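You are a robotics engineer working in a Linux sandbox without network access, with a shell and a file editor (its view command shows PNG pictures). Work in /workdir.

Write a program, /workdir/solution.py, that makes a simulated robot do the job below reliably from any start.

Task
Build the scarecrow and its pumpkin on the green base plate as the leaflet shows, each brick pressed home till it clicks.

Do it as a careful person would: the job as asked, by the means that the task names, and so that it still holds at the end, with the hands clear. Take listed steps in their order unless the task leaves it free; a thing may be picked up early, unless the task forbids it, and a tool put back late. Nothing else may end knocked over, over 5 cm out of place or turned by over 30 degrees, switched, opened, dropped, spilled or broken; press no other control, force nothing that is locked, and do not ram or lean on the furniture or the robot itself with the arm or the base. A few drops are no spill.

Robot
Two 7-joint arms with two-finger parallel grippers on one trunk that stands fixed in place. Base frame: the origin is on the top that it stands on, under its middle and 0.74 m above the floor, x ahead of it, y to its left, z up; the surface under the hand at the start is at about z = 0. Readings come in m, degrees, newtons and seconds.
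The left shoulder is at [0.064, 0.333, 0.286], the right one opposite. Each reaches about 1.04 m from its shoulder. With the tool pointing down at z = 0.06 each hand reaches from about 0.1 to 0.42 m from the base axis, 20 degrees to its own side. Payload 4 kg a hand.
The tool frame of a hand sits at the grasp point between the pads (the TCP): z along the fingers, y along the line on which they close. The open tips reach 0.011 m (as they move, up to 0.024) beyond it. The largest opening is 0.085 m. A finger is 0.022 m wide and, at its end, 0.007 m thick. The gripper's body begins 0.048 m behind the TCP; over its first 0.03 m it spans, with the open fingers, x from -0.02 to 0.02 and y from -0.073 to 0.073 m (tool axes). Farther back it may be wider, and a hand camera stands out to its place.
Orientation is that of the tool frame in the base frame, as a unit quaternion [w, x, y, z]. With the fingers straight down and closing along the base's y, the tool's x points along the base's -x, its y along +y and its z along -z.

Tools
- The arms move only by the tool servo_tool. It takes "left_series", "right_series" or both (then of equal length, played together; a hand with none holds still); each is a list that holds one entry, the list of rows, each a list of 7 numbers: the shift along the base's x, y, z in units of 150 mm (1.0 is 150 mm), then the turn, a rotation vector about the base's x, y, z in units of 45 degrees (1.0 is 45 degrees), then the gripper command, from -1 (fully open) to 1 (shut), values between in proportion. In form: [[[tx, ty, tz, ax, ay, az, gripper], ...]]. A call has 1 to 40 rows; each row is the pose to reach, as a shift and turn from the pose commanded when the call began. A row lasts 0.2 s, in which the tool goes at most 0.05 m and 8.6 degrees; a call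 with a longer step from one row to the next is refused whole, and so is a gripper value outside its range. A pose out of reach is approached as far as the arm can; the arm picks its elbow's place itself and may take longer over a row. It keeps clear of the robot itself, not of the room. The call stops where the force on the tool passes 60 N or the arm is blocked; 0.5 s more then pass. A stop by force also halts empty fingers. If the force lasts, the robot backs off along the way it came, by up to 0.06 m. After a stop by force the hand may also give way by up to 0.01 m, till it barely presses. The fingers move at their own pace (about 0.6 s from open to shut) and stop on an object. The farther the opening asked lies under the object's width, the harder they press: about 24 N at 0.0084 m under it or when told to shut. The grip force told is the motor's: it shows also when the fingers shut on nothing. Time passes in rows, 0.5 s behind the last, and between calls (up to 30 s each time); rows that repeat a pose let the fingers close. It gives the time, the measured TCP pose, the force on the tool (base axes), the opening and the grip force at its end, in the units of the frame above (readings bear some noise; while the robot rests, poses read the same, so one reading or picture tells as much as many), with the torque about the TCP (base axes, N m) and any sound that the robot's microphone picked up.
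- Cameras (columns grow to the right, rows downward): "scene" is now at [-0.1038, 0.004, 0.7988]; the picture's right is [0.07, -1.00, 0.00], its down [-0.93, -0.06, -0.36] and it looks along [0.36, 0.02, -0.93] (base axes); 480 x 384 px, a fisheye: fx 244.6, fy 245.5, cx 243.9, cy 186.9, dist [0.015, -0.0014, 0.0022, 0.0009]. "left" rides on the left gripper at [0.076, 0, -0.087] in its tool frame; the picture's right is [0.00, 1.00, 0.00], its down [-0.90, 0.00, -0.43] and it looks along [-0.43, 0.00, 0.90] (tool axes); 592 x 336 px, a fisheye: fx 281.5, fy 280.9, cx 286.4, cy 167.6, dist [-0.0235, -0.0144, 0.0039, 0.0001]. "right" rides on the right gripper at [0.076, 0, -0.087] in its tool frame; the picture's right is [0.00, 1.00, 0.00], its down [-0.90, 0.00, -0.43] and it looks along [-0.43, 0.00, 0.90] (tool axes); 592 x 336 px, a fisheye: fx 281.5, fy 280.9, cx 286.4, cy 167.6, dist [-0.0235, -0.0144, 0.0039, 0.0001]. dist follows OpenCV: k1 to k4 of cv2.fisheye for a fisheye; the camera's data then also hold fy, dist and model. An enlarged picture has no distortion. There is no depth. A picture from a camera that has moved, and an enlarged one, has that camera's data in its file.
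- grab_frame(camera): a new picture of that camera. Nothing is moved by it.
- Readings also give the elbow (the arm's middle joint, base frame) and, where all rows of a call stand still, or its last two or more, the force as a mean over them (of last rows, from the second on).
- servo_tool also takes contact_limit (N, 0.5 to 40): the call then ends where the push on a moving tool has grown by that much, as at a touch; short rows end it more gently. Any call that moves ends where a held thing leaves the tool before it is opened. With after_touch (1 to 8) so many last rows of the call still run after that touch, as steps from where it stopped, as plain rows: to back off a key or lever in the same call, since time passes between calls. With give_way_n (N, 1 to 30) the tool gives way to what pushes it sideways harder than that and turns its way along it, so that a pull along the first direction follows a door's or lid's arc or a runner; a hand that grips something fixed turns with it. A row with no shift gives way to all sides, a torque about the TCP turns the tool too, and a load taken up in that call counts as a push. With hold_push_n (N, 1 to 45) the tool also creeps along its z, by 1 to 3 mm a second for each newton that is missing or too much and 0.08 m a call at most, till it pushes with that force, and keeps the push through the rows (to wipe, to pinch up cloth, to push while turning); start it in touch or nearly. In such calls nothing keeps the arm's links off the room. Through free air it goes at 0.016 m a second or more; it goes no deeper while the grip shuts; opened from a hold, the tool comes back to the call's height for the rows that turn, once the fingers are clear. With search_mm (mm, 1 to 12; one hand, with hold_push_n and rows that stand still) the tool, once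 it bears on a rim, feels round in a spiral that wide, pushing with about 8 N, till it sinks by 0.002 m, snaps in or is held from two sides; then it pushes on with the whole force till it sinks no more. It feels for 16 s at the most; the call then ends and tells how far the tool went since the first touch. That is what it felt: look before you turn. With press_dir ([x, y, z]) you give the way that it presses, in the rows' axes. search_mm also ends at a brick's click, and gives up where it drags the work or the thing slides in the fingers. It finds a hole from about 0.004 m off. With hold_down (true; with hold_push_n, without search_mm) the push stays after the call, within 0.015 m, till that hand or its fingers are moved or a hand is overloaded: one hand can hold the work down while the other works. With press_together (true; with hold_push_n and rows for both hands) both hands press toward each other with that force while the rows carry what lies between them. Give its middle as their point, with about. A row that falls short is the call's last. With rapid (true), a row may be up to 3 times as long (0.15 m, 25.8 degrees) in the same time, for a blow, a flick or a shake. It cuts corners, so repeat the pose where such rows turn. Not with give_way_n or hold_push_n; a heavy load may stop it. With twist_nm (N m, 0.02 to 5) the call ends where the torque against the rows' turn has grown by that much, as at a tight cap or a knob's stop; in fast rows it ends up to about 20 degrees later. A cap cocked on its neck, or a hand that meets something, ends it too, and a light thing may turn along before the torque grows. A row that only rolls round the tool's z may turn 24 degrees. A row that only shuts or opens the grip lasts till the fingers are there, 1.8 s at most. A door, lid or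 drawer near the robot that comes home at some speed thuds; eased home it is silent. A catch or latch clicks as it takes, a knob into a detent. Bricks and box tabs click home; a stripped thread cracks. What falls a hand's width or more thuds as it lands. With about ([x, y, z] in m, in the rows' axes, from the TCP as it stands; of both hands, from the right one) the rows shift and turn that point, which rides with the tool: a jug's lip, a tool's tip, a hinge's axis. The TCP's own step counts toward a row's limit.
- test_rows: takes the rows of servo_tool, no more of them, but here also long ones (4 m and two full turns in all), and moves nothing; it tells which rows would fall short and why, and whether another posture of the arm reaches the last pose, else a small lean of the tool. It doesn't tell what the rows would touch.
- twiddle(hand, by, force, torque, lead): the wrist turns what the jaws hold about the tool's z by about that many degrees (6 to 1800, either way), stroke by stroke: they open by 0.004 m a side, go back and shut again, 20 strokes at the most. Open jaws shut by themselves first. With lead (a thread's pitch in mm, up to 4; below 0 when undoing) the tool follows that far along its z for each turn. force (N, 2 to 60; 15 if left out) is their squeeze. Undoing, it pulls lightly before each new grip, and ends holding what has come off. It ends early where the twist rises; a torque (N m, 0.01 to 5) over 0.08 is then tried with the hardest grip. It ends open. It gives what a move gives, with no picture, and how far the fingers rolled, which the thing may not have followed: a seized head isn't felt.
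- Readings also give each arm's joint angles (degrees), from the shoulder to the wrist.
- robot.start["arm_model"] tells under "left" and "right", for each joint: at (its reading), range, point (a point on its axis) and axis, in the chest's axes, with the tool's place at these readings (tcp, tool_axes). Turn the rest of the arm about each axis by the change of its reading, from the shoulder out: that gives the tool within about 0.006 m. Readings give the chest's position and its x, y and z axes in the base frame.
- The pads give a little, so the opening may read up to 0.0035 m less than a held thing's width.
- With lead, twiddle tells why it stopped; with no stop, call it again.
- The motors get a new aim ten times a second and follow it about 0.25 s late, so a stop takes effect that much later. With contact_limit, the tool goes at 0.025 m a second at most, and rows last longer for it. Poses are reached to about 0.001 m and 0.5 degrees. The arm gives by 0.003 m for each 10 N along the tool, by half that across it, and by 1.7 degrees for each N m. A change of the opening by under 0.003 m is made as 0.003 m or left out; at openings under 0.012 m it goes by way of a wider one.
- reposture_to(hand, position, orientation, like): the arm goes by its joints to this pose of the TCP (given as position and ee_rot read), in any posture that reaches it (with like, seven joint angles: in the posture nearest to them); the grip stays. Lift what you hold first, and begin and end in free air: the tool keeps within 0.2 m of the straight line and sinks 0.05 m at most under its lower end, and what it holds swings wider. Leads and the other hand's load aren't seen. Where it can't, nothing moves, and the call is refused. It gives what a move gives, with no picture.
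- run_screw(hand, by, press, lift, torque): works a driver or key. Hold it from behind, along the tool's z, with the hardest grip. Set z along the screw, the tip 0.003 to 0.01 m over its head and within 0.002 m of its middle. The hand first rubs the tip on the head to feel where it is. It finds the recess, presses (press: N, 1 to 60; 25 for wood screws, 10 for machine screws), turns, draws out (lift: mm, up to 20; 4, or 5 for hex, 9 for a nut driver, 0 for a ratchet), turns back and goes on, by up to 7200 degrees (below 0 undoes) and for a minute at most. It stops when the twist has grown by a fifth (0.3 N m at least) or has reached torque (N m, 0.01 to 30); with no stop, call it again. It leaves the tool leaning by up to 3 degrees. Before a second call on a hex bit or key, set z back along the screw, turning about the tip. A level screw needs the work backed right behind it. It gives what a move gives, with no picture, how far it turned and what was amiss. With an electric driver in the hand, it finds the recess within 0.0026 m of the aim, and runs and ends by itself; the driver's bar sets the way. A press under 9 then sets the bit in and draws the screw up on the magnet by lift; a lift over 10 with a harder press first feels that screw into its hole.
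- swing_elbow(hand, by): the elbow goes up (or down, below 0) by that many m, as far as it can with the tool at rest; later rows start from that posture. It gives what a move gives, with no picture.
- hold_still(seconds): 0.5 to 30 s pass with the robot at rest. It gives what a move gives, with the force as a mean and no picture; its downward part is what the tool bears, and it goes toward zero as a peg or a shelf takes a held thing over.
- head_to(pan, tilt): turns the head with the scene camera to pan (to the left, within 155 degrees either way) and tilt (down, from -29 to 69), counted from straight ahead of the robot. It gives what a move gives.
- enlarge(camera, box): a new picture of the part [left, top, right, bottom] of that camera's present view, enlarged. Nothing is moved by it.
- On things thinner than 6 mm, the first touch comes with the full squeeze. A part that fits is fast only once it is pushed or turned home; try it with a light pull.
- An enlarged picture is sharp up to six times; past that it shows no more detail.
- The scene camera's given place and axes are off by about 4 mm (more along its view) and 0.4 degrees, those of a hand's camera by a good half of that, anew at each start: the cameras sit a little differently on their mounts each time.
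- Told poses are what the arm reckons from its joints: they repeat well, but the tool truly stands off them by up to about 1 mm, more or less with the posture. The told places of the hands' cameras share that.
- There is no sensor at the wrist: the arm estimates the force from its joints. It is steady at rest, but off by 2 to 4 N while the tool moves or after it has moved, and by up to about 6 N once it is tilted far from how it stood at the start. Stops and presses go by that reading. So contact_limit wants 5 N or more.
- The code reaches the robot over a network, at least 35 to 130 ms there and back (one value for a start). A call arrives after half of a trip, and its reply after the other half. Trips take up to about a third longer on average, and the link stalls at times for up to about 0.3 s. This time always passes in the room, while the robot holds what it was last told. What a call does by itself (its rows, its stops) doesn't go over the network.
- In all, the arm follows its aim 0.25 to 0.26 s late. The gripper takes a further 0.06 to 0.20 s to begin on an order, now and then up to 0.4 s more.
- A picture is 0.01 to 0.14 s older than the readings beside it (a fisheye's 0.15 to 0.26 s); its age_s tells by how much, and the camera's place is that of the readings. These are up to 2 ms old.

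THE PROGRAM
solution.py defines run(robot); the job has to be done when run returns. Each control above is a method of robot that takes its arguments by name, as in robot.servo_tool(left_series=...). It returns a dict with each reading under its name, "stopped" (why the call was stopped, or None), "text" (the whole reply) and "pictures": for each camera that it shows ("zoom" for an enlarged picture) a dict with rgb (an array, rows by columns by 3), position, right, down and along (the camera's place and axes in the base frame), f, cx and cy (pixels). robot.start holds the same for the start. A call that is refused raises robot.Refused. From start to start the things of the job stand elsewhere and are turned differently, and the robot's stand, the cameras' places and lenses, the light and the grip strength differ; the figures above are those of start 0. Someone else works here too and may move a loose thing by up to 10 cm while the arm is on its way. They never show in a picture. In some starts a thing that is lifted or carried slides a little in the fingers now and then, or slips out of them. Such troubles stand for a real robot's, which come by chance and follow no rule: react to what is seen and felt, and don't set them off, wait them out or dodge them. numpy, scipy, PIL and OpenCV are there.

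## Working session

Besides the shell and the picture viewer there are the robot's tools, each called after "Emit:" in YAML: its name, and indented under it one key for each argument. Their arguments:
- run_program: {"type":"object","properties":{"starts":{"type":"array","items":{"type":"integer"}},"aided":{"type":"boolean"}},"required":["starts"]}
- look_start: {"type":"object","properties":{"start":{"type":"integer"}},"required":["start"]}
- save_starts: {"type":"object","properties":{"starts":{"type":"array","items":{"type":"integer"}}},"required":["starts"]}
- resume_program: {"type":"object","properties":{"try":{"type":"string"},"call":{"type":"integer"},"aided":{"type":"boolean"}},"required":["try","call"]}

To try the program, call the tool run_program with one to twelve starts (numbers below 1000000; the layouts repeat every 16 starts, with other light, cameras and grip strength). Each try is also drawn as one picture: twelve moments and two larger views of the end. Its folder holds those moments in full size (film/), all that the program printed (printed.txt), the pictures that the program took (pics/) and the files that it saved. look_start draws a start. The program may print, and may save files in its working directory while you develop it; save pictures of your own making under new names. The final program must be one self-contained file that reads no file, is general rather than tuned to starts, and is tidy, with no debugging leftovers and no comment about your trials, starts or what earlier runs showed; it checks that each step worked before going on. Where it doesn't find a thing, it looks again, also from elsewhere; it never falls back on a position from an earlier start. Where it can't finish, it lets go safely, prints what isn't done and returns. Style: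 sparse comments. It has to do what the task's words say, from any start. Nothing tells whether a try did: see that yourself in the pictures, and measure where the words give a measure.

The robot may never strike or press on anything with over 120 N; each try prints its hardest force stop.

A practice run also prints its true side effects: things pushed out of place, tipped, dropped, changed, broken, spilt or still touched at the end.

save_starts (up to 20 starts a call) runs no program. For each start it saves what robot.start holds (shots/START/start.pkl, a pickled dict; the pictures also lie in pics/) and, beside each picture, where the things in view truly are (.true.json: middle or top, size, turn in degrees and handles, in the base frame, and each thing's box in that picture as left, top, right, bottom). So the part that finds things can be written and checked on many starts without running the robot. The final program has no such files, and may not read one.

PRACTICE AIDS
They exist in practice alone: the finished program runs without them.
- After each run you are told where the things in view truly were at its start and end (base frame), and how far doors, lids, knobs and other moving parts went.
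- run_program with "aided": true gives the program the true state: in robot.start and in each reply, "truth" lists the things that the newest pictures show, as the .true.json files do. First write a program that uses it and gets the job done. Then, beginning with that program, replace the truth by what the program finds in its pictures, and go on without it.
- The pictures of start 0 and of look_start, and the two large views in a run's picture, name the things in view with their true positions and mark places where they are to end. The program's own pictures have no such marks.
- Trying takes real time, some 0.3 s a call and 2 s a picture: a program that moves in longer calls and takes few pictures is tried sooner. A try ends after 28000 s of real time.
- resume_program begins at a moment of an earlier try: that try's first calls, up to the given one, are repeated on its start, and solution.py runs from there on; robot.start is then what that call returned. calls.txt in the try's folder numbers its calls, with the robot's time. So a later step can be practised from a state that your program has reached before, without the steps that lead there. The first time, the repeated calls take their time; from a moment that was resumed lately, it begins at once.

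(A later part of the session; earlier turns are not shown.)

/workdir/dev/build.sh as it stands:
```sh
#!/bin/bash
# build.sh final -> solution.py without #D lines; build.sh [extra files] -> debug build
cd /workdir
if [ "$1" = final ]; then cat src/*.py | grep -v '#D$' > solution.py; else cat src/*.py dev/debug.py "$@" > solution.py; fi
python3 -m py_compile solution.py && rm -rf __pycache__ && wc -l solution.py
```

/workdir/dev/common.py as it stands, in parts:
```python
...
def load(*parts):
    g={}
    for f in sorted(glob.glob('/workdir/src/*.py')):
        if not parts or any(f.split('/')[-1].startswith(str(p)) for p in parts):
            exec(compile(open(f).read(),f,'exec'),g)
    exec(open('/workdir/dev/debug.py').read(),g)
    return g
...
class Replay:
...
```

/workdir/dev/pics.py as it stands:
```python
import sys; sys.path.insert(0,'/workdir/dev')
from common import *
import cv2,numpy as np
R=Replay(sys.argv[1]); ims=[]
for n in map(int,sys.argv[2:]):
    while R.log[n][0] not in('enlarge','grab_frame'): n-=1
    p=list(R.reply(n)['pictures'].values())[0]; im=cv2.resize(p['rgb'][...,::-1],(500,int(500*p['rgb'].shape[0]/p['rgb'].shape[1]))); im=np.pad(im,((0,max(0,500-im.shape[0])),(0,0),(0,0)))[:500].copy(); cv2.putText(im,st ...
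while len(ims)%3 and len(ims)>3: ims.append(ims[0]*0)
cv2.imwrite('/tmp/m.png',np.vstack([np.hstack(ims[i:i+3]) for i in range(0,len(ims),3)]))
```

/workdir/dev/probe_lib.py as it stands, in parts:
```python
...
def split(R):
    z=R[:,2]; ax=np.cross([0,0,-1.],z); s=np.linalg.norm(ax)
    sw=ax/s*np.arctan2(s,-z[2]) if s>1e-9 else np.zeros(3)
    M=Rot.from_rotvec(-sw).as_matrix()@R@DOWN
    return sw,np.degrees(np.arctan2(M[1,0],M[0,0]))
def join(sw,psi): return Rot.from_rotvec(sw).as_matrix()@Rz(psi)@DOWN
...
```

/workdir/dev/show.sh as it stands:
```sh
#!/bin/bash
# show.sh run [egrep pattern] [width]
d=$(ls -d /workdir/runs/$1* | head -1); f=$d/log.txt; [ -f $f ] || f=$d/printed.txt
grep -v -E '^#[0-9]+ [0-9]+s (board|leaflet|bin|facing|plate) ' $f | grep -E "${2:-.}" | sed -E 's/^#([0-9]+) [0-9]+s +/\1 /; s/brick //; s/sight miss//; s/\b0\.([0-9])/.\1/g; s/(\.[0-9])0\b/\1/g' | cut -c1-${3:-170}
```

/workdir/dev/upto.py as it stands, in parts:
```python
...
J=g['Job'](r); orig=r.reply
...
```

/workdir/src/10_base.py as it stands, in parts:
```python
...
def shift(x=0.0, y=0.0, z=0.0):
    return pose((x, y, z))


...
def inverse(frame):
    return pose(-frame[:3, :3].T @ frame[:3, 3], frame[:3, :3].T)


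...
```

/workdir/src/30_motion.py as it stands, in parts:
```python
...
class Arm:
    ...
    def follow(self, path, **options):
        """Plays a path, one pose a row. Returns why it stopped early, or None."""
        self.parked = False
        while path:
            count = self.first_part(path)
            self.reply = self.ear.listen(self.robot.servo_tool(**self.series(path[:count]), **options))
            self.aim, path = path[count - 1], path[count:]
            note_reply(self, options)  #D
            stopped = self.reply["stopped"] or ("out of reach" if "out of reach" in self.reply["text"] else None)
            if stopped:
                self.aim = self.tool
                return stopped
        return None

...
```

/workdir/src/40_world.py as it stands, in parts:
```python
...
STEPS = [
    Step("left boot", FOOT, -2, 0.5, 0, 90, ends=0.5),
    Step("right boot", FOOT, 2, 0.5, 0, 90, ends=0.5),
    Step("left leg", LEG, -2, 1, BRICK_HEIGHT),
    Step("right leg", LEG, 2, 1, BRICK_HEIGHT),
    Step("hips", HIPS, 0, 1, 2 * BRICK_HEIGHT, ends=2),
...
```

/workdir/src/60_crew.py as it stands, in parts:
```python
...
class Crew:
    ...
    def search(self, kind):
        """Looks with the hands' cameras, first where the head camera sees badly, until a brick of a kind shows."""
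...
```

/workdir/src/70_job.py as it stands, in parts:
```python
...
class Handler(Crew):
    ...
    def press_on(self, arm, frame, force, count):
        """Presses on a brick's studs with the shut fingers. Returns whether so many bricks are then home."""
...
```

```bash
cd /workdir && awk '/-> left hand/{f=1} /-> brim/{if(f)exit} f' runs/027_start45/log.txt | cut -c1-230 | head -60
```

```text
#318 512s plan right yellow 2x2 brick [596 -49 19] -> left hand cost 0.03 tilt 0.00 w 47
#324 522s   seen [2.74 -0.62 -0.11] z 8.85 lean 0.11 merit 1.89
#324 522s plan right yellow 2x2 brick [599 -50 18] -> left hand cost 0.04 tilt 0.11 w 47
#332 531s   sight miss [-0.40 1.00 45 0.60 -0.40 -0.30] slid [0.50 0.80] n1 sup [0.84 0.72] plate [0.50 0.10] [0.84 0.77]
#334 533s   sight miss [0.50 0.40 12 0.10 0.50 0.30] slid [0.00 0.20] n1 sup [0.86 0.76] plate [0.40 0.00] [0.83 0.79]
#336 536s   dab [0.36 -0.16 3.20] 2.60
#341 541s   press 0.0:3 0.1:8 0.5:9 2.9:9 3.1:11 3.1:14 | side [-0.20 0.20] moved [-0.20 -0.20] CLICK
#342 541s   sight miss [-0.40 0.30 0.00 0.40 0.20 -0.80] slid [0.10 0.60] n1 sup [0.80 0.74] plate [0.20 0.10] [0.83 0.82]
#345 545s plan left yellow 2x2 brick [185 -254 9.60] -> right hand cost 0.45 tilt 0.00 w 47
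#352 581s   seen [-0.60 -1.28 1.07] z 0.84 lean 0.76 merit 1.80
#352 581s plan left yellow 2x2 brick [184 -256 11] -> right hand cost 0.07 tilt 0.76 w 47
#360 591s   sight miss [1.60 -0.30 48 0.10 -0.90 -0.30] slid [1.30 1.20] n1 sup [0.78 0.74] plate [1.70 0.10] [0.73 0.70]
#362 593s   sight miss [0.40 0.50 12 0.10 0.00 -0.10] slid [0.40 0.50] n1 sup [0.81 0.79] plate [0.80 0.10] [0.77 0.73]
#364 596s   dab [-0.40 0.36 3.23] 3.00
#371 603s   press 0.0:4 0.2:5 0.3:9 0.6:11 2.0:10 3.0:11 3.1:14 3.1:18 | side [1.00 -1.30] moved [-0.20 0.30] 
#374 606s   press 0.0:18 0.1:20 0.1:23 0.2:27 | side [0.00 0.80] moved [0.00 -0.20] 
#375 606s   sight miss [-0.10 0.10 0.10 -1.00 -0.60 -0.10] slid [0.20 0.50] n1 sup [0.79 0.79] plate [0.60 0.20] [0.77 0.78]
#388 621s   press 0.0:0 2.1:-0 3.4:1 3.4:3 3.5:6 3.6:8 3.9:11 | side [1.60 0.10] moved [0.50 -0.20] CLICK
#389 623s plan left orange round brick [123 -134 9.60] -> head cost 0.02 tilt 0.00 w 47
#395 640s   seen [-3.25 1.06 1.15] z 1.00 lean 0.57 merit 1.84
#395 640s plan left orange round brick [120 -133 11] -> head cost 0.04 tilt 0.57 w 47
#403 651s   sight miss [-2.40 -0.40 48 -0.00 -0.80 0.30] slid [2.30 0.80] n1 sup [0.69 0.71] plate [1.20 0.30] [0.66 0.71]
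#405 653s   sight miss [-0.70 -0.00 12 0.10 -0.10 0.50] slid [0.30 0.20] n1 sup [0.64 0.66] plate [0.50 0.00] [0.68 0.70]
#407 656s   dab [0.25 0.16 3.70] 2.40
#411 661s   press 0.0:3 0.3:7 0.5:8 0.8:10 3.3:9 | side [2.40 -1.10] moved [-0.10 0.20] CLICK
#412 661s   sight miss [-0.20 -0.30 0.50 0.50 0.90 -0.00] slid [0.10 0.50] n1 sup [0.57 0.66] plate [0.60 0.10] [0.67 0.69]
#415 664s plan left black 2x4 plate [716 77 9.18] -> [303 6.42 15] cost 4.93 tilt 2.36 w 54
#421 678s   seen [0.92 -1.79 2.54] z 7.27 lean 2.32 merit 1.85
```

```bash
cd /workdir && export OMP_NUM_THREADS=1 && cat > dev/heard.py <<'E'
import sys; sys.path.insert(0,'/workdir/dev')
from common import *
for run in sys.argv[1:]:
    R=Replay(run); out=[]; net=0
    for n,(k,kw,r) in enumerate(R.log):
        if isinstance(r,dict) and r.get('heard'):
            out.append('%d%s:%s'%(n,'' if k=='servo_tool' else '('+k+')',r['heard'].replace('click','c'))); net+=r['heard'].count('click')-r['heard'].count('pop')
    print(run,'net',net,*out)
E
python3 dev/heard.py 027_start43 027_start44 027_start45 027_start54; dev/show.sh 027_start43 'plan.*->|press|!!|>' 150 | sed -n 1,200p | awk '{ if ($1>=425 && $1<=830) print}' | head -70
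```

```text
027_start43 net 12 51:c 155:c 187:c 214:c 266:c 306:c 352:c 447:c 473:c 513:c 530:thud 750:c 809:c, pop 822:c
027_start44 net 13 51:c 83:c 108:c 132:c 213:c 256:c 296:c 320:c 344:c 369:c 415:c 441:c 469:c
027_start45 net 13 70:c 102:c 130:c 156:c 215:c 273:c 317:c 341:c 388:c 411:c 437:c 464:c 496:c
027_start54 net 13 51:c 122:c 147:c 191:c 243:c 284:c 322:c 345:c 385:c 412:c 437:c 464:c 492:c
425 press .0:0 2.1:2 3.9:4 3.9:7 3.9:12 4.0:17 4.0:22 4.0:27 4.1:32 | side [-1.0 -.7] moved [.1 -.3] 
426 plan right yellow 2x2 [162 36 9.6] -> right hand cost .29 tilt .0 w 47
432 plan right yellow 2x2 [164 36 11] -> right hand cost .31 tilt .54 w 47
447 press .0:9 .3:14 .3:16 4.8:15 | side [2.5 -.5] moved [.2 .8] CLICK
451 plan right orange round [225 -32 18] -> head cost .06 tilt .36 w 47
457 plan right orange round [226 -32 19] -> head cost .06 tilt .34 w 47
473 press .0:3 .2:7 1.2:9 3.2:10 3.5:14 | side [-.4 -.4] moved [-.1 .0] CLICK
477 plan right black 2x4 plate [312 -529 11] -> [352 -88 15] cost 2.52 tilt .94 w 79
483 plan right black 2x4 plate [313 -528 12] -> brim cost .75 tilt .11 w 47
489 plan right black 2x4 plate [313 -528 12] -> brim cost .06 tilt .52 w 47
503 press .0:7 .1:13 .1:18 | side [-1.7 .8] moved [.2 .0] 
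505 press .0:18 .2:22 .7:27 | side [-1.7 2.5] moved [.1 -.2] 
512 press .0:3 .1:8 2.3:8 2.4:14 2.5:18 | side [.4 1.0] moved [-.2 .0] 
513 press .0:18 .7:23 | side [.4 1.0] moved [.1 .1] CLICK
517 plan right black 2x2 [186 -569 7.11] -> hat cost .02 tilt 6.76 w 47
523 plan right black 2x2 [186 -570 9.92] -> hat cost .45 tilt .76 w 47
530 > F [-.2 -.9 .2] z 211.0 w 20.8 ['heard: thud']
531 > F [-.1 -.9 .4] z 211.0 w .0 ['stopped in row 1 (right hand): the held thing left the tool; the commanded pose is now the measured one']
531 !! the right arm stopped: stopped in row 1 (right hand): the held thing left the tool; the commanded pose is now the measured one
538 plan right black 2x2 [238 -430 18] -> hat cost .79 tilt 17.31 w 47
544 plan right black 2x2 [239 -429 19] -> hat cost .83 tilt 17.35 w 47
559 press .0:9 .1:14 .1:16 .3:23 | side [-2.0 -1.5] moved [-.2 .2] 
560 press .0:23 .0:28 | side [.8 .9] moved [.0 .0] 
578 press .0:0 2.1:-0 2.5:2 2.5:8 2.6:14 2.6:19 2.6:24 2.7:30 2.7:36 2.7:41 2.8:46 | side [-.2 -1.9] moved [.0 .0] 
585 after press [-.69 1.08 4.36] 6.46 .45
606 press .0:0 2.0:0 3.4:1 3.5:5 3.5:10 3.6:14 3.6:20 3.6:24 3.6:28 3.7:33 3.6:38 3.6:43 | side [-1.3 1.2] moved [.0 .2] 
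610 after press [.09 1.31 3.17] 1.97 .43
632 press .0:0 2.3:-1 4.3:-1 5.1:3 5.1:8 5.1:12 5.2:18 5.2:22 5.2:27 5.2:32 5.3:37 5.3:41 5.3:47 | side [-1.0 -2.2] moved [.0 -.3] 
639 after press [-.7 .68 2.53] 6.06 .44
660 press .0:0 2.1:0 3.6:1 3.6:5 3.6:10 3.7:15 3.7:19 3.7:24 3.7:29 3.8:34 3.8:38 3.8:44 | side [-1.5 -.5] moved [-.2 .0] 
667 after press [-.16 1.34 2.06] 1.9 .41
688 press .0:0 2.0:1 3.7:1 3.7:5 3.8:11 3.8:17 3.9:21 3.9:25 3.9:31 4.0:35 4.0:40 4.0:45 | side [-1.6 .7] moved [.1 -.1] 
695 after press [-.28 1.04 1.78] 2.63 .41
716 press .0:0 2.1:-0 3.6:0 3.6:4 3.6:9 3.7:14 3.7:19 3.7:24 3.7:28 3.8:33 3.8:38 3.8:44 | side [-1.6 -2.5] moved [-.2 .2] 
723 after press [-.28 1.23 1.38] 1.73 .4
729 plan right black 2x2 [298 -267 151] -> hat cost .7 tilt 1.08 w 47
735 plan right black 2x2 [298 -267 150] -> hat cost .03 tilt 1.36 w 47
750 press .0:3 .3:6 1.4:10 3.2:10 | side [.9 1.9] moved [-.4 -.1] CLICK
754 plan right black 2x2 [324 -318 35] -> [312 -18 25] cost 4.14 tilt 32.14 w 56
761 !! the black 2x2 is not where it was
776 plan left orange round [108 -47 9.6] -> pumpkin cost 1.65 tilt 25.0 w 47
782 plan left orange round [108 -48 9.33] -> pumpkin cost 1.28 tilt 25.17 w 47
804 press .0:4 .3:6 .4:8 .9:11 2.9:9 3.3:11 3.3:14 3.3:16 3.3:20 | side [.1 .0] moved [-.1 .5] 
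807 press .0:20 .0:21 .0:25 .1:27 | side [.2 -.9] moved [.0 .1] 
809 > F [.0 -.1 3.1] z 47.3 w 32.0 ['heard: click, pop']
822 press .0:0 1.7:0 3.8:-0 5.3:0 5.5:3 5.5:5 5.6:8 5.7:10 | side [-.3 .5] moved [.4 .0] CLICK
```

```bash
cd /workdir && export OMP_NUM_THREADS=1 OPENBLAS_NUM_THREADS=1 && cat dev/upto.py dev/mkresume.py dev/seq.py; sed -n 80,120p dev/common.py; python3 dev/seq.py 027_start43 370 428
```

```text
"upto.py RUN N: replays a run's own program up to call N and pickles its world as plain data -> /tmp/world.pkl"
import sys; sys.path.insert(0,'/workdir/dev')
from common import *
import numpy as np, io, contextlib
r=Replay(sys.argv[1]); g={}; stops=list(map(int,sys.argv[2:]))
exec(open(r.dir+'/solution.py').read(),g); g['_log']=lambda *a:None
class Done(BaseException): pass
J=g['Job'](r); orig=r.reply
def reply(n):
    if n-1 in stops:
        w=J.world
        pickle.dump(dict(plate=w.plate,board=w.board,leaflet=w.leaflet,bin=w.bin,built=len(w.built),loose=[(b.kind.name,b.frame,b.merit) for b in w.loose],
          arms=[(a.aim,a.reply and {k:v for k,v in a.reply.items() if k!='pictures'},a.parked,a.calibrated,a.lens.correction,a.lens.white,a.opening) for a in J.arms],head=(J.head_frame,J.head.correction,J.head.white),start={k:v for k,v in r.start.items()}),open(f'/tmp/world_{n-1}.pkl','wb'))
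        if n-1==max(stops): raise Done
    return orig(n)
r.reply=reply
try:
    with contextlib.redirect_stdout(io.StringIO()): J.work()
except Done: print('ok')
"mkresume.py N probe.py -> solution.py that rebuilds the job from /tmp/world_N.pkl and runs probe(job)"
import sys,base64,subprocess,pickle,zlib
import numpy as np
d=pickle.load(open(f'/tmp/world_{sys.argv[1]}.pkl','rb'))
for p in d['start']['pictures'].values(): p['rgb']=np.zeros(p['rgb'].shape,np.uint8) if 'rgb' in p else None
blob=base64.b64encode(zlib.compress(pickle.dumps(d))).decode()
open('/tmp/res_head.py','w').write(f'''
def run(robot):
    import base64,zlib
    d=_pickle.loads(zlib.decompress(base64.b64decode("{blob}")))
    real=robot
    class P:
        Refused=real.Refused
        start={{**d['start'],**{{k:v for k,v in real.start.items() if k!='pictures'}}}}
        def __getattr__(s,k): return getattr(real,k)
    J=Job(spy(P())); w=J.world; J.stale=False
    for k in ('plate','board','leaflet','bin'): setattr(w,k,d[k])
    w.built=STEPS[:d['built']]; K={{k.name:k for k in KINDS}}
    w.loose=[Brick(K[k],f,m) for k,f,m in d['loose']]
    for a,x in zip(J.arms,d['arms']): a.aim,a.reply,a.parked,a.calibrated,a.lens.correction,a.lens.white,a.opening=x
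    J.head_frame,J.head.correction,J.head.white=d['head']
    probe(J)
''')
subprocess.run(['/workdir/dev/build.sh','/tmp/res_head.py',sys.argv[2]])
import sys; sys.path.insert(0,'/workdir/dev')
from common import *
import numpy as np
R=Replay(sys.argv[1]); a,b=map(int,sys.argv[2:4]); p0=None; out=[]
for n in range(a,min(b,len(R.log))):
    k,kw,r=R.log[n]
    if k!='servo_tool': out.append(k[:4]); continue
    h='left' if 'left_series' in kw else 'right'; p=np.array(r[h+'_position'])*1e3; f=r[h+'_wrist_force']
    if p0 is None or np.abs(p-p0)[:2].max()>9: p0=p
    out.append('%d[%.1f %.1f %.1f|%.0f %.0f %.0f|w%.0f]%s'%(n,*(p-p0)[:2],p[2],*f,r[h+'_width']*1e3,r.get('heard','').upper()))
print(' '.join(out))
    class R: start=d['start']
    J=g['Job'](R); w=J.world
    for k in ('plate','board','leaflet','bin'): setattr(w,k,d[k])
    w.built=g['STEPS'][:d['built']]; K={k.name:k for k in g['KINDS']}
    w.loose=[g['Brick'](K[k],f,m) for k,f,m in d['loose']]
    for a,x in zip(J.arms,d['arms']): a.aim,a.reply,a.parked,a.calibrated,a.lens.correction,a.lens.white,a.opening=x
    J.head_frame,J.head.correction,J.head.white=d['head']
    return J
370[0.0 0.0 148.3|-1 -2 -0|w32] 371[-0.1 0.1 144.7|-0 1 6|w32] 372[0.2 0.3 143.4|-2 -2 9|w32] 373[0.1 0.4 142.5|1 -1 10|w32] 374[0.2 0.5 142.0|0 -4 14|w32] 375[0.3 0.2 141.9|-1 0 20|w32] 376[0.4 0.3 141.8|-2 -2 25|w32] enla 378[0.4 0.2 141.9|1 -1 5|w32] 379[0.2 0.2 141.6|0 -1 2|w40] 380[-0.3 0.1 187.2|2 1 -0|w40] 381[-0.4 0.3 185.7|0 0 -1|w0] test 383[0.7 0.3 183.9|-1 -1 0|w0] 384[0.3 0.0 161.5|1 0 0|w0] 385[0.3 0.2 159.5|-0 0 1|w0] 386[0.4 0.0 158.3|-1 -0 3|w0] 387[0.5 -0.1 158.1|-0 -1 8|w0] 388[0.4 -0.2 158.0|1 2 10|w0] 389[0.3 -0.2 157.9|1 2 14|w0] 390[0.3 -0.1 157.9|1 -1 19|w0] 391[0.3 -0.2 157.8|0 1 24|w0] 392[0.2 -0.2 157.8|0 1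 29|w0] 393[-0.6 -0.6 192.6|0 -1 0|w0] test 395[-2.5 -0.8 349.3|0 0 -1|w85] repo test 398[0.0 0.0 209.2|0 1 0|w85] enla 400[0.2 0.1 209.4|0 1 0|w0] test 402[0.0 0.0 184.0|1 -1 1|w0] 403[0.4 -0.4 161.9|1 1 -0|w0] 404[0.1 -0.4 159.7|1 0 -0|w0] 405[0.4 -0.3 158.1|-0 0 3|w0] 406[0.2 -0.6 158.2|0 2 6|w0] 407[0.3 -0.3 158.1|0 0 10|w0] 408[0.3 -0.3 158.0|-1 0 16|w0] 409[0.2 -0.4 158.0|-1 3 20|w0] 410[0.1 -0.4 158.0|1 0 23|w0] 411[0.1 -0.4 158.0|-0 2 29|w0] 412[0.0 -0.4 157.9|0 -0 33|w0] 413[-0.2 -0.6 193.0|1 -1 -0|w0] 414[-0.1 -0.6 192.6|1 -1 -0|w0] test 416[-0.2 -0.1 183.8|-0 -0 2|w0] 417[0.0 0.2 162.0|1 -1 0|w0] 418[0.1 0.1 159.9|1 0 2|w0] 419[0.4 0.0 158.1|0 0 4|w0] 420[0.4 0.0 158.1|1 0 7|w0] 421[0.3 0.0 158.1|-0 -3 12|w0] 422[0.3 0.0 158.0|0 -1 17|w0] 423[0.2 0.0 158.0|1 -1 22|w0] 424[0.2 -0.1 158.0|-0 1 27|w0] 425[0.1 -0.1 157.9|-0 -2 32|w0] 426[0.1 0.0 192.7|1 0 -1|w0] test
```

```bash
cd /workdir && export OMP_NUM_THREADS=1 OPENBLAS_NUM_THREADS=1 && python3 dev/upto.py 027_start43 426 && cat > /tmp/p1.py <<'E'
def probe(J):
    w=J.world; arm=J.arms[1]; st=STEPS[7]; J.ear.home=7
    seat=w.plate@st.seat
    for force in (22,34):
      for name,dx,dy in (('inner',1,0),('back',0,1),('front',0,-1),('outer',-1,0)):
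        if name=='outer' and force>25: continue
        ok=J.press_on(arm,seat@shift(dx*0.009,dy*0.009),force,8)
        print(name,force,ok,J.ear.home,'tool x in plate',(inverse(w.plate)@arm.tool)[:3,0].round(2))
        if ok: break
      if ok: break
    print(open('log.txt').read())
E
python3 dev/mkresume.py 426 /tmp/p1.py
```

```text
ok
2370 solution.py
```

Emit:
resume_program:
  try: "027_start43"
  call: 426

```text
start 43: the program ran to its end; ended at 776 s after 93 calls; force stops 0; side effects: none; picture: runs/028_start43/film.png
truly, at the start (base frame, m): green base plate middle [0.314, -0.255, 0.014], turned -48.0 degrees; brown two-by-three brick middle [0.114, -0.406, 0.012], turned 177.0 degrees; brown two-by-three brick middle [0.262, -0.448, 0.021], turned 180.0 degrees; blue two-by-two brick middle [0.31, 0.073, 0.021], turned -32.0 degrees; blue two-by-two brick middle [0.411, 0.13, 0.012], turned 3.0 degrees; blue two-by-six brick middle [0.411, 0.027, 0.021], turned -107.0 degrees; red two-by-four brick middle [0.412, -0.439, 0.021], turned 115.0 degrees; red two-by-eight brick middle [0.31, -0.048, 0.021], turned 90.0 degrees; yellow two-by-two brick middle [0.46, -0.245, 0.012], turned -123.0 degrees; yellow two-by-two brick middle [0.165, 0.036, 0.012], turned -86.0 degrees; orange round brick middle [0.226, -0.032, 0.021], turned 24.0 degrees; black two-by-four building plate middle [0.314, -0.529, 0.014], turned -62.0 degrees; black two-by-two brick middle [0.186, -0.571, 0.012], turned 136.0 degrees; orange round brick middle [0.109, -0.048, 0.012], turned 144.0 degrees; brick play board middle [0.325, -0.23, 0.005], turned -90.0 degrees; scarecrow leaflet middle [0.611, -0.199, 0.133], turned -91.0 degrees
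truly, at the end (base frame, m): green base plate middle [0.316, -0.255, 0.014], turned -47.0 degrees; brown two-by-three brick middle [0.288, -0.237, 0.027], turned -137.0 degrees; brown two-by-three brick middle [0.332, -0.283, 0.027], turned -137.0 degrees; blue two-by-two brick middle [0.326, -0.289, 0.046], turned -47.0 degrees; blue two-by-two brick middle [0.282, -0.242, 0.046], turned 43.0 degrees; blue two-by-six brick middle [0.304, -0.266, 0.066], turned -47.0 degrees; red two-by-four brick middle [0.304, -0.266, 0.085], turned 133.0 degrees; red two-by-eight brick middle [0.304, -0.266, 0.104], turned 133.0 degrees; yellow two-by-two brick middle [0.337, -0.301, 0.123], turned -137.0 degrees; yellow two-by-two brick middle [0.165, 0.036, 0.012], turned -86.0 degrees; orange round brick middle [0.226, -0.032, 0.021], turned 24.0 degrees; black two-by-four building plate middle [0.314, -0.529, 0.014], turned -62.0 degrees; orange round brick middle [0.109, -0.048, 0.012], turned 144.0 degrees; brick play board middle [0.325, -0.23, 0.005], turned -90.0 degrees; scarecrow leaflet middle [0.611, -0.199, 0.133], turned -91.0 degrees
inner 22 False 7 tool x in plate [ 0.72 -0.69  0.  ]
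back 22 False 7 tool x in plate [ 0.72 -0.69  0.01]
front 22 False 7 tool x in plate [ 0.72 -0.69 -0.  ]
outer 22 False 7 tool x in plate [ 0.71 -0.7   0.01]
inner 34 False 7 tool x in plate [ 0.72 -0.7   0.01]
back 34 False 7 tool x in plate [ 0.71 -0.7   0.01]
front 34 False 7 tool x in plate [ 0.71 -0.7   0.  ]
#11 689s   press 0.0:0 2.2:0 3.9:1 3.9:5 4.0:11 4.0:15 4.1:20 4.1:25 | side [-1.40 -1.20] moved [-0.20 0.00] 
#23 702s   press 0.0:0 2.3:-1 4.0:0 4.0:4 4.1:9 4.1:14 4.2:18 4.2:23 | side [-1.50 -1.20] moved [0.30 -0.10] 
#35 714s   press 0.0:0 1.9:-1 3.3:1 3.4:5 3.4:10 3.5:14 3.5:18 3.6:24 | side [-1.70 -0.80] moved [-0.30 -0.30] 
#47 727s   press 0.0:0 1.8:1 3.1:3 3.2:6 3.2:11 3.3:15 3.3:20 3.4:25 | side [0.00 0.10] moved [0.10 0.10] 
#62 743s   press 0.0:0 2.2:1 4.0:1 4.0:6 4.1:10 4.1:15 4.2:20 4.2:24 4.3:30 4.3:34 4.3:39 | side [-0.30 -1.40] moved [0.00 0.00] 
#77 759s   press 0.0:0 1.8:0 4.0:0 4.1:5 4.1:10 4.2:14 4.2:19 4.2:24 4.3:28 4.3:34 4.4:38 | side [-0.30 -1.60] moved [-0.30 -0.10] 
#92 774s   press 0.0:0 1.6:-0 3.0:0 3.1:4 3.1:8 3.2:13 3.2:18 3.2:22 3.3:27 3.3:32 3.4:37 | side [-0.70 -1.10] moved [-0.10 0.00]
```

```bash
cd /workdir && export OMP_NUM_THREADS=1 && python3 - <<'E'
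import sys; sys.path.insert(0,'/workdir/dev')
from common import *
R=Replay('027_start43')
for n in (375,376,377,378,379,382,809):
    k,kw,r=R.log[n]; print(n,k,list(r.keys()) if n in (377,382) else '',r.get('time'),repr(r['text'][:400]) if k!='servo_tool' else [l for l in r['text'].split('\n') if not l.startswith(('left_','right_','chest','head '))])
E
sed -n 374,382p runs/027_start43/calls.txt | cut -c1-150
cat > solution.py <<'E'
def run(robot):
    print(robot.start.get('heard'), robot.start['time'], robot.start['right_wrist_force'])
    for k in range(4):
        r=robot.hold_still(seconds=0.5); print(r['time'],r.get('heard'),r['right_wrist_force'],r['right_position'])
E
```

```text
375 servo_tool  619.9 ['time: 619.9', "right joints allow a turn about the tool's z of: [360.0, -140.0]"]
376 servo_tool  620.9 ['time: 620.9', "right joints allow a turn about the tool's z of: [360.0, -140.0]"]
377 enlarge ['stopped', 'text', '1.58 times; it has an f, cx and cy of its own', 'pictures'] None '1.58 times; it has an f, cx and cy of its own'
378 servo_tool  622.1 ['time: 622.1', "right joints allow a turn about the tool's z of: [360.0, -140.0]"]
379 servo_tool  623.7 ['time: 623.7', "right joints allow a turn about the tool's z of: [360.0, -140.0]"]
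382 test_rows ['stopped', 'text', 'every row is in reach', 'pictures'] None 'every row is in reach'
809 servo_tool  1199.6 ['time: 1199.6', "left joints allow a turn about the tool's z of: [310.0, -120.0]", 'heard: click, pop']
374 618.8 s servo_tool
375 619.9 s servo_tool
376 620.9 s servo_tool
377 621.0 s enlarge
378 622.1 s servo_tool
379 623.7 s servo_tool
380 624.7 s servo_tool
381 625.9 s servo_tool
382 626.0 s test_rows
```

Emit:
resume_program:
  try: "027_start43"
  call: 376

```text
start 43: the program ran to its end; ended at 625 s after 4 calls; force stops 0; side effects: scarecrow is still touched; picture: runs/029_start43/film.png
truly, at the start (base frame, m): green base plate middle [0.314, -0.255, 0.014], turned -48.0 degrees; brown two-by-three brick middle [0.114, -0.406, 0.012], turned 177.0 degrees; brown two-by-three brick middle [0.262, -0.448, 0.021], turned 180.0 degrees; blue two-by-two brick middle [0.31, 0.073, 0.021], turned -32.0 degrees; blue two-by-two brick middle [0.411, 0.13, 0.012], turned 3.0 degrees; blue two-by-six brick middle [0.411, 0.027, 0.021], turned -107.0 degrees; red two-by-four brick middle [0.412, -0.439, 0.021], turned 115.0 degrees; red two-by-eight brick middle [0.31, -0.048, 0.021], turned 90.0 degrees; yellow two-by-two brick middle [0.46, -0.245, 0.012], turned -123.0 degrees; yellow two-by-two brick middle [0.165, 0.036, 0.012], turned -86.0 degrees; orange round brick middle [0.226, -0.032, 0.021], turned 24.0 degrees; black two-by-four building plate middle [0.314, -0.529, 0.014], turned -62.0 degrees; black two-by-two brick middle [0.186, -0.571, 0.012], turned 136.0 degrees; orange round brick middle [0.109, -0.048, 0.012], turned 144.0 degrees; brick play board middle [0.325, -0.23, 0.005], turned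 -90.0 degrees; scarecrow leaflet middle [0.611, -0.199, 0.133], turned -91.0 degrees
truly, at the end (base frame, m): green base plate middle [0.315, -0.254, 0.014], turned -47.0 degrees; brown two-by-three brick middle [0.288, -0.237, 0.027], turned -137.0 degrees; brown two-by-three brick middle [0.332, -0.283, 0.027], turned -137.0 degrees; blue two-by-two brick middle [0.326, -0.289, 0.046], turned -47.0 degrees; blue two-by-two brick middle [0.282, -0.242, 0.046], turned 43.0 degrees; blue two-by-six brick middle [0.304, -0.265, 0.066], turned -47.0 degrees; red two-by-four brick middle [0.304, -0.265, 0.085], turned 133.0 degrees; red two-by-eight brick middle [0.304, -0.265, 0.104], turned 133.0 degrees; yellow two-by-two brick middle [0.337, -0.3, 0.123], turned -137.0 degrees; yellow two-by-two brick middle [0.165, 0.036, 0.012], turned -86.0 degrees; orange round brick middle [0.226, -0.032, 0.021], turned 24.0 degrees; black two-by-four building plate middle [0.314, -0.529, 0.014], turned -62.0 degrees; black two-by-two brick middle [0.186, -0.571, 0.012], turned 136.0 degrees; orange round brick middle [0.109, -0.048, 0.012], turned 144.0 degrees; brick play board middle [0.325, -0.23, 0.005], turned -90.0 degrees; scarecrow leaflet middle [0.611, -0.199, 0.133], turned -91.0 degrees
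None 620.9 [-1.5, -1.8, 25.3]
622.0 click [-1.4, -1.8, 25.2] [0.3351, -0.2998, 0.1418]
623.1 None [-1.4, -1.8, 25.0] [0.3352, -0.2998, 0.1418]
624.2 None [-1.5, -1.9, 25.0] [0.3352, -0.2998, 0.1418]
625.3 None [-1.4, -1.7, 25.1] [0.3352, -0.2998, 0.1418]
```

```bash
cd /workdir && cat > solution.py <<'E'
import time
def run(robot):
    time.sleep(1.5)
    for k in range(2):
        r=robot.hold_still(seconds=0.5); print(r['time'],r.get('heard'),r['right_wrist_force'],r['right_position'])
E
```

```text
(no output)
```

Emit:
resume_program:
  try: "027_start43"
  call: 376

```text
start 43: the program ran to its end; ended at 625 s after 2 calls; force stops 0; side effects: scarecrow is still touched; picture: runs/030_start43/film.png
truly, at the start (base frame, m): green base plate middle [0.314, -0.255, 0.014], turned -48.0 degrees; brown two-by-three brick middle [0.114, -0.406, 0.012], turned 177.0 degrees; brown two-by-three brick middle [0.262, -0.448, 0.021], turned 180.0 degrees; blue two-by-two brick middle [0.31, 0.073, 0.021], turned -32.0 degrees; blue two-by-two brick middle [0.411, 0.13, 0.012], turned 3.0 degrees; blue two-by-six brick middle [0.411, 0.027, 0.021], turned -107.0 degrees; red two-by-four brick middle [0.412, -0.439, 0.021], turned 115.0 degrees; red two-by-eight brick middle [0.31, -0.048, 0.021], turned 90.0 degrees; yellow two-by-two brick middle [0.46, -0.245, 0.012], turned -123.0 degrees; yellow two-by-two brick middle [0.165, 0.036, 0.012], turned -86.0 degrees; orange round brick middle [0.226, -0.032, 0.021], turned 24.0 degrees; black two-by-four building plate middle [0.314, -0.529, 0.014], turned -62.0 degrees; black two-by-two brick middle [0.186, -0.571, 0.012], turned 136.0 degrees; orange round brick middle [0.109,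 -0.048, 0.012], turned 144.0 degrees; brick play board middle [0.325, -0.23, 0.005], turned -90.0 degrees; scarecrow leaflet middle [0.611, -0.199, 0.133], turned -91.0 degrees
truly, at the end (base frame, m): green base plate middle [0.315, -0.254, 0.014], turned -47.0 degrees; brown two-by-three brick middle [0.288, -0.237, 0.027], turned -137.0 degrees; brown two-by-three brick middle [0.332, -0.283, 0.027], turned -137.0 degrees; red two-by-eight brick middle [0.304, -0.265, 0.104], turned 133.0 degrees; yellow two-by-two brick middle [0.337, -0.3, 0.123], turned -137.0 degrees; yellow two-by-two brick middle [0.165, 0.036, 0.012], turned -86.0 degrees; orange round brick middle [0.226, -0.032, 0.021], turned 24.0 degrees; black two-by-four building plate middle [0.314, -0.529, 0.014], turned -62.0 degrees; black two-by-two brick middle [0.186, -0.571, 0.012], turned 136.0 degrees; orange round brick middle [0.109, -0.048, 0.012], turned 144.0 degrees; brick play board middle [0.325, -0.23, 0.005], turned -90.0 degrees; scarecrow leaflet middle [0.611, -0.199, 0.133], turned -91.0 degrees
623.5 click [-1.5, -1.7, 25.2] [0.3352, -0.2998, 0.1418]
624.6 None [-1.5, -1.7, 25.0] [0.3352, -0.2998, 0.1418]
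```

```bash
cd /workdir && cat > solution.py <<'E'
import time
def run(robot):
    time.sleep(1.5)
    r=robot.enlarge(camera='right',box=[200,100,400,300]); print({k:v for k,v in r.items() if k!='pictures'})
    for k in range(2):
        r=robot.hold_still(seconds=0.5); print(r['time'],r.get('heard'),r['right_wrist_force'],r['right_position'])
E
```

```text
(no output)
```

Emit:
resume_program:
  try: "027_start43"
  call: 376

```text
start 43: the program ran to its end; ended at 625 s after 3 calls; force stops 0; side effects: scarecrow is still touched; picture: runs/031_start43/film.png
truly, at the start (base frame, m): green base plate middle [0.314, -0.255, 0.014], turned -48.0 degrees; brown two-by-three brick middle [0.114, -0.406, 0.012], turned 177.0 degrees; brown two-by-three brick middle [0.262, -0.448, 0.021], turned 180.0 degrees; blue two-by-two brick middle [0.31, 0.073, 0.021], turned -32.0 degrees; blue two-by-two brick middle [0.411, 0.13, 0.012], turned 3.0 degrees; blue two-by-six brick middle [0.411, 0.027, 0.021], turned -107.0 degrees; red two-by-four brick middle [0.412, -0.439, 0.021], turned 115.0 degrees; red two-by-eight brick middle [0.31, -0.048, 0.021], turned 90.0 degrees; yellow two-by-two brick middle [0.46, -0.245, 0.012], turned -123.0 degrees; yellow two-by-two brick middle [0.165, 0.036, 0.012], turned -86.0 degrees; orange round brick middle [0.226, -0.032, 0.021], turned 24.0 degrees; black two-by-four building plate middle [0.314, -0.529, 0.014], turned -62.0 degrees; black two-by-two brick middle [0.186, -0.571, 0.012], turned 136.0 degrees; orange round brick middle [0.109, -0.048, 0.012], turned 144.0 degrees; brick play board middle [0.325, -0.23, 0.005], turned -90.0 degrees; scarecrow leaflet middle [0.611, -0.199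, 0.133], turned -91.0 degrees
truly, at the end (base frame, m): green base plate middle [0.315, -0.254, 0.014], turned -47.0 degrees; brown two-by-three brick middle [0.288, -0.237, 0.027], turned -137.0 degrees; brown two-by-three brick middle [0.332, -0.283, 0.027], turned -137.0 degrees; red two-by-eight brick middle [0.304, -0.265, 0.104], turned 133.0 degrees; yellow two-by-two brick middle [0.337, -0.3, 0.123], turned -137.0 degrees; yellow two-by-two brick middle [0.165, 0.036, 0.012], turned -86.0 degrees; orange round brick middle [0.226, -0.032, 0.021], turned 24.0 degrees; black two-by-four building plate middle [0.314, -0.529, 0.014], turned -62.0 degrees; black two-by-two brick middle [0.186, -0.571, 0.012], turned 136.0 degrees; orange round brick middle [0.109, -0.048, 0.012], turned 144.0 degrees; brick play board middle [0.325, -0.23, 0.005], turned -90.0 degrees; scarecrow leaflet middle [0.611, -0.199, 0.133], turned -91.0 degrees
{'stopped': None, 'text': '2.57 times; it has an f, cx and cy of its own', '2.57 times; it has an f, cx and cy of its own': ''}
623.6 None [-1.4, -1.9, 25.2] [0.3352, -0.2998, 0.1418]
624.7 None [-1.4, -1.7, 25.2] [0.3352, -0.2998, 0.1418]
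```

```bash
cd /workdir && dev/show.sh 027_start43 . 190 | awk '{ if ($1>=531 && $1<=612 || $1>=723 && $1<=776) print}'; export OMP_NUM_THREADS=1; python3 dev/pics.py 027_start43 551 553 561 585 610 751
```

```text
531 > F [-.1 -.9 .4] z 211.0 w .0 ['stopped in row 1 (right hand): the held thing left the tool; the commanded pose is now the measured one']
531 !! the right arm stopped: stopped in row 1 (right hand): the held thing left the tool; the commanded pose is now the measured one
538 search [240 -430 15] ['black 2x2 brick']
538 plan right black 2x2 [238 -430 18] -> hat cost .79 tilt 17.31 w 47
544 seen [.7 .33 .37] z 8.87 lean .76 merit 1.92
544 plan right black 2x2 [239 -429 19] -> hat cost .83 tilt 17.35 w 47
552  [.4 -.2 45 .5 -.7 -.0] slid [.7 1.1] n1 sup [.93 .66] plate [.9 .1] [.74 .81]
554  [-.3 .7 11 -.1 .6 .4] slid [.1 .6] n1 sup [.81 .61] plate [.6 .0] [.82 .81]
556 dab [-.05 .73 3.99] 10.5
559 press .0:9 .1:14 .1:16 .3:23 | side [-2.0 -1.5] moved [-.2 .2] 
560 press .0:23 .0:28 | side [.8 .9] moved [.0 .0] 
561  [.7 .1 3.0 -.5 -.2 -.6] slid [.8 .8] n1 sup [.79 .51] plate [.3 .1] [.75 .75]
578 press .0:0 2.1:-0 2.5:2 2.5:8 2.6:14 2.6:19 2.6:24 2.7:30 2.7:36 2.7:41 2.8:46 | side [-.2 -1.9] moved [.0 .0] 
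585 after press [-.69 1.08 4.36] 6.46 .45
591 on structure [(array([ .301, -.265,  .15 ]), np.float64(.63)), (array([ .301, -.265,  .15 ]), np.float64(.63))]
606 press .0:0 2.0:0 3.4:1 3.5:5 3.5:10 3.6:14 3.6:20 3.6:24 3.6:28 3.7:33 3.6:38 3.6:43 | side [-1.3 1.2] moved [.0 .2] 
610 after press [.09 1.31 3.17] 1.97 .43
723 after press [-.28 1.23 1.38] 1.73 .4
729 on structure [(array([ .298, -.267,  .151]), np.float64(.64)), (array([ .298, -.267,  .151]), np.float64(.64)), (array([ .298, -.267,  .151]), np.float64(.64)), (array([ .298, -.267,  .1
729 plan right black 2x2 [298 -267 151] -> hat cost .7 tilt 1.08 w 47
735 seen [.07 -.47 -1.06] z 139.97 lean 1.36 merit 1.68
735 plan right black 2x2 [298 -267 150] -> hat cost .03 tilt 1.36 w 47
743  [.6 -.5 46 -1.1 -.3 -.4] slid [.3 1.5] n1 sup [.9 .58] plate [.8 .1] [.83 .8]
745  [.5 .2 12 .2 .2 -.0] slid [.2 .2] n1 sup [.77 .57] plate [.3 .0] [.82 .79]
747 dab [.32 -.42 3.15] 3.4
750 press .0:3 .3:6 1.4:10 3.2:10 | side [.9 1.9] moved [-.4 -.1] CLICK
751  [-.3 .1 -.2 -.1 -.0 -.2] slid [.1 .3] n1 sup [.67 .51] plate [.4 .3] [.81 .76]
754 plan right black 2x2 [324 -318 35] -> [312 -18 25] cost 4.14 tilt 32.14 w 56
761 !! the black 2x2 is not where it was
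776 1 orange round 107,-46 0 .76
776 plan left orange round [108 -47 9.6] -> pumpkin cost 1.65 tilt 25.0 w 47
```

View /tmp/m.png

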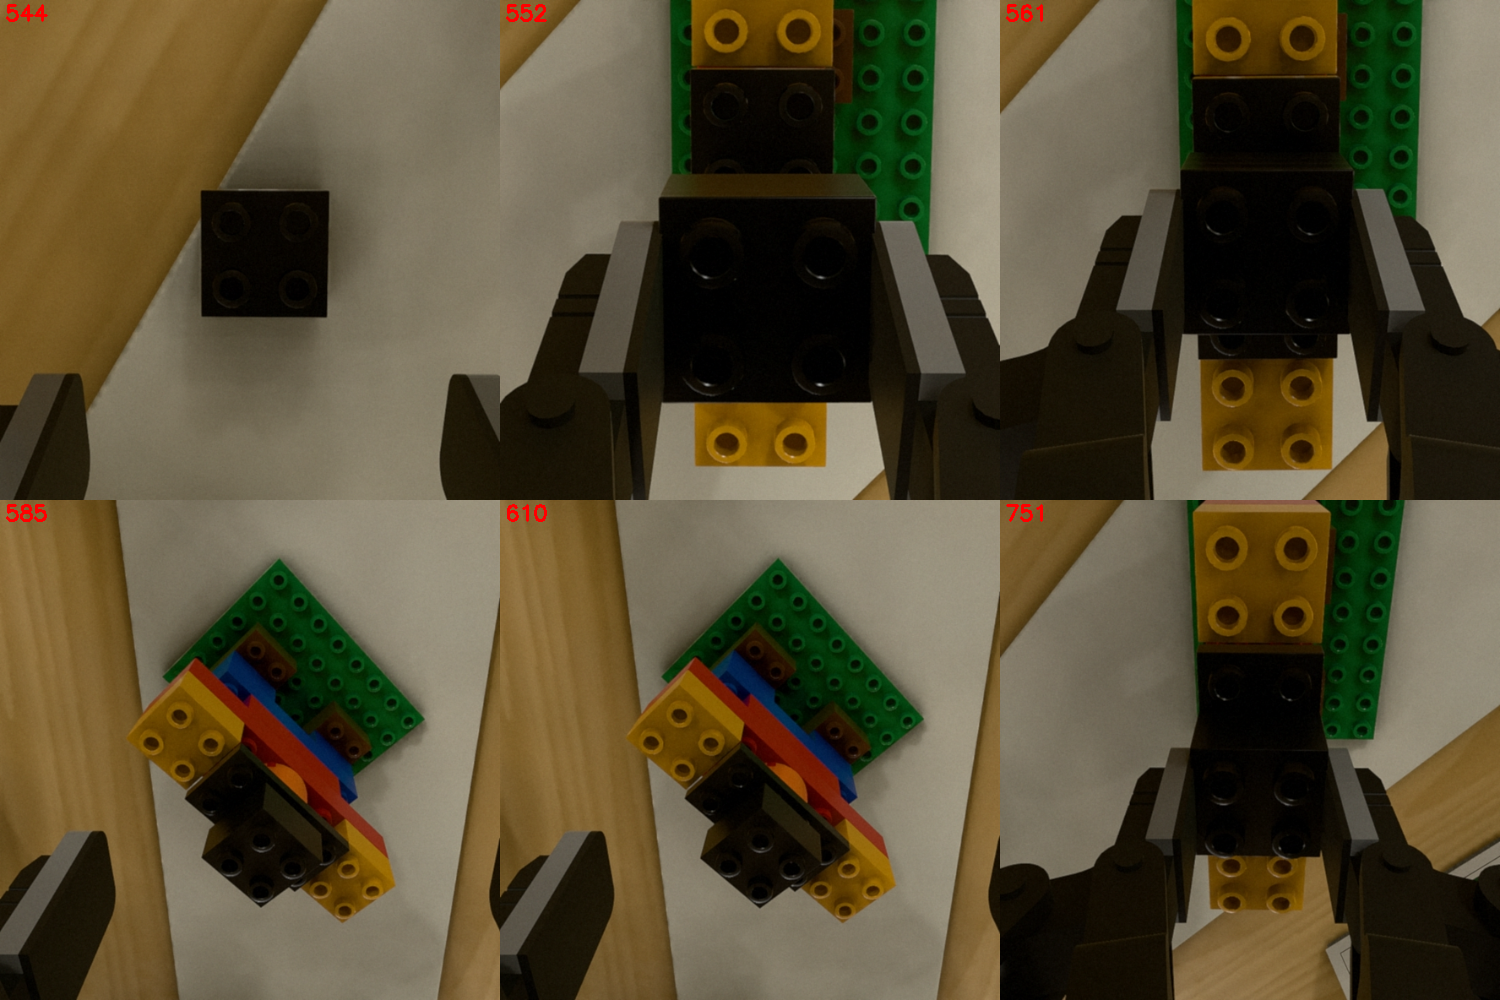

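```bash
cd /workdir && cat > dev/engage_stats.py <<'E'
import glob,re,sys,collections
import numpy as np
rows=collections.defaultdict(list)
for d in sorted(glob.glob('/workdir/runs/0*')):
    n=int(d.split('/')[-1][:3])
    if n<int(sys.argv[1]): continue
    try: L=open(d+'/log.txt').read().split('\n')
    except: continue
    step=None; cur=None
    for l in L:
        m=re.search(r'-> ([a-z ]+) cost',l)
        if m: step=m.group(1)
        m=re.search(r'dab \[(\S+) (\S+) (\S+)\] (\S+)',l)
        if m: cur=dict(run=d.split('/')[-1][:3]+'/'+d.split('start')[1],z=float(m.group(3)),f=float(m.group(4)),curve=[],click=False,off=0); continue
        if cur and '  press' in l:
            pts=[tuple(map(float,p.split(':'))) for p in l.split('press')[1].split('|')[0].split()]
            cur['curve']+=[(a+cur['off'],b) for a,b in pts]; cur['off']=cur['curve'][-1][0]; cur['click']|='CLICK' in l
        if cur and 'sight miss' in l:
            v=re.search(r'miss \[(.*?)\] slid \[(.*?)\]',l); cur['h']=float(v.group(1).split()[2]); cur['slid']=float(v.group(2).split()[0])
            rows[step].append(cur); cur=None
for s,rs in rows.items():
    if s is None: continue
    sl=[max([b for a,b in r['curve'] if a<1.5] or [0]) for r in rs if r['off']>1.8]
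    print(s,len(rs),'slide force',np.percentile(sl,[0,50,90,100]).round() if sl else '', 'dab z',np.percentile([r['z'] for r in rs if r['off']>1.8],[0,50,100]).round(1),'noclick sunk',sum(not r['click'] and r['off']>1.8 for r in rs))
    print('     stuck:',' '.join('%s(z%.1f t%.1f h%.1f s%.1f%s)'%(r['run'],r['z'],r['off'],r['h'],r['slid'],'C'*r['click']) for r in rs if r['off']<=1.8))
E
python3 dev/engage_stats.py 18
```

```text
left boot 13 slide force [10. 12. 14. 14.] dab z [2.9 3.5 3.9] noclick sunk 1
     stuck: 023/34(z4.1 t0.4 h4.0 s0.3) 023/34(z4.3 t0.3 h4.1 s0.3) 023/34(z4.2 t0.2 h4.1 s0.2)
right boot 11 slide force [ 8. 14. 15. 21.] dab z [2.9 3.4 4.4] noclick sunk 2
     stuck: 023/40(z4.5 t0.8 h4.4 s0.7)
left leg 10 slide force [ 6.  8. 11. 24.] dab z [2.8 3.2 4.9] noclick sunk 0
     stuck: 
right leg 10 slide force [ 7.  9. 12. 14.] dab z [3.2 3.4 4. ] noclick sunk 0
     stuck: 
hips 10 slide force [17. 20. 21. 21.] dab z [3.2 3.6 4.1] noclick sunk 10
     stuck: 
chest 10 slide force [20. 21. 22. 23.] dab z [3.2 3.7 3.8] noclick sunk 6
     stuck: 023/34(z3.6 t0.8 h2.9 s0.0) 027/43(z3.6 t0.6 h3.0 s0.1) 027/45(z4.3 t0.4 h4.4 s0.3) 027/54(z3.3 t1.8 h2.9 s1.4)
arms 10 slide force [20. 20. 22. 23.] dab z [3.3 3.7 4.3] noclick sunk 8
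     stuck: 027/43(z4.8 t0.3 h4.7 s0.3) 027/54(z3.7 t1.8 h2.9 s1.0)
left hand 9 slide force [ 8.  9. 10. 10.] dab z [2.4 3.1 3.4] noclick sunk 1
     stuck: 
right hand 11 slide force [ 8. 10. 16. 22.] dab z [3.  3.5 5.4] noclick sunk 3
     stuck: 
head 9 slide force [ 8. 10. 12. 12.] dab z [2.6 2.9 3.8] noclick sunk 0
     stuck: 
brim 10 slide force [ 8.  9. 13. 20.] dab z [2.8 3.1 3.6] noclick sunk 0
     stuck: 027/43(z4.0 t0.8 h3.9 s0.5)
hat 11 slide force [ 7. 10. 14. 25.] dab z [2.7 3.2 4.8] noclick sunk 0
     stuck: 023/41(z4.9 t0.3 h4.2 s0.8) 027/43(z4.0 t0.3 h3.0 s0.8)
pumpkin 10 slide force [ 7.  8. 11. 14.] dab z [2.5 2.9 3.3] noclick sunk 2
     stuck: 
```

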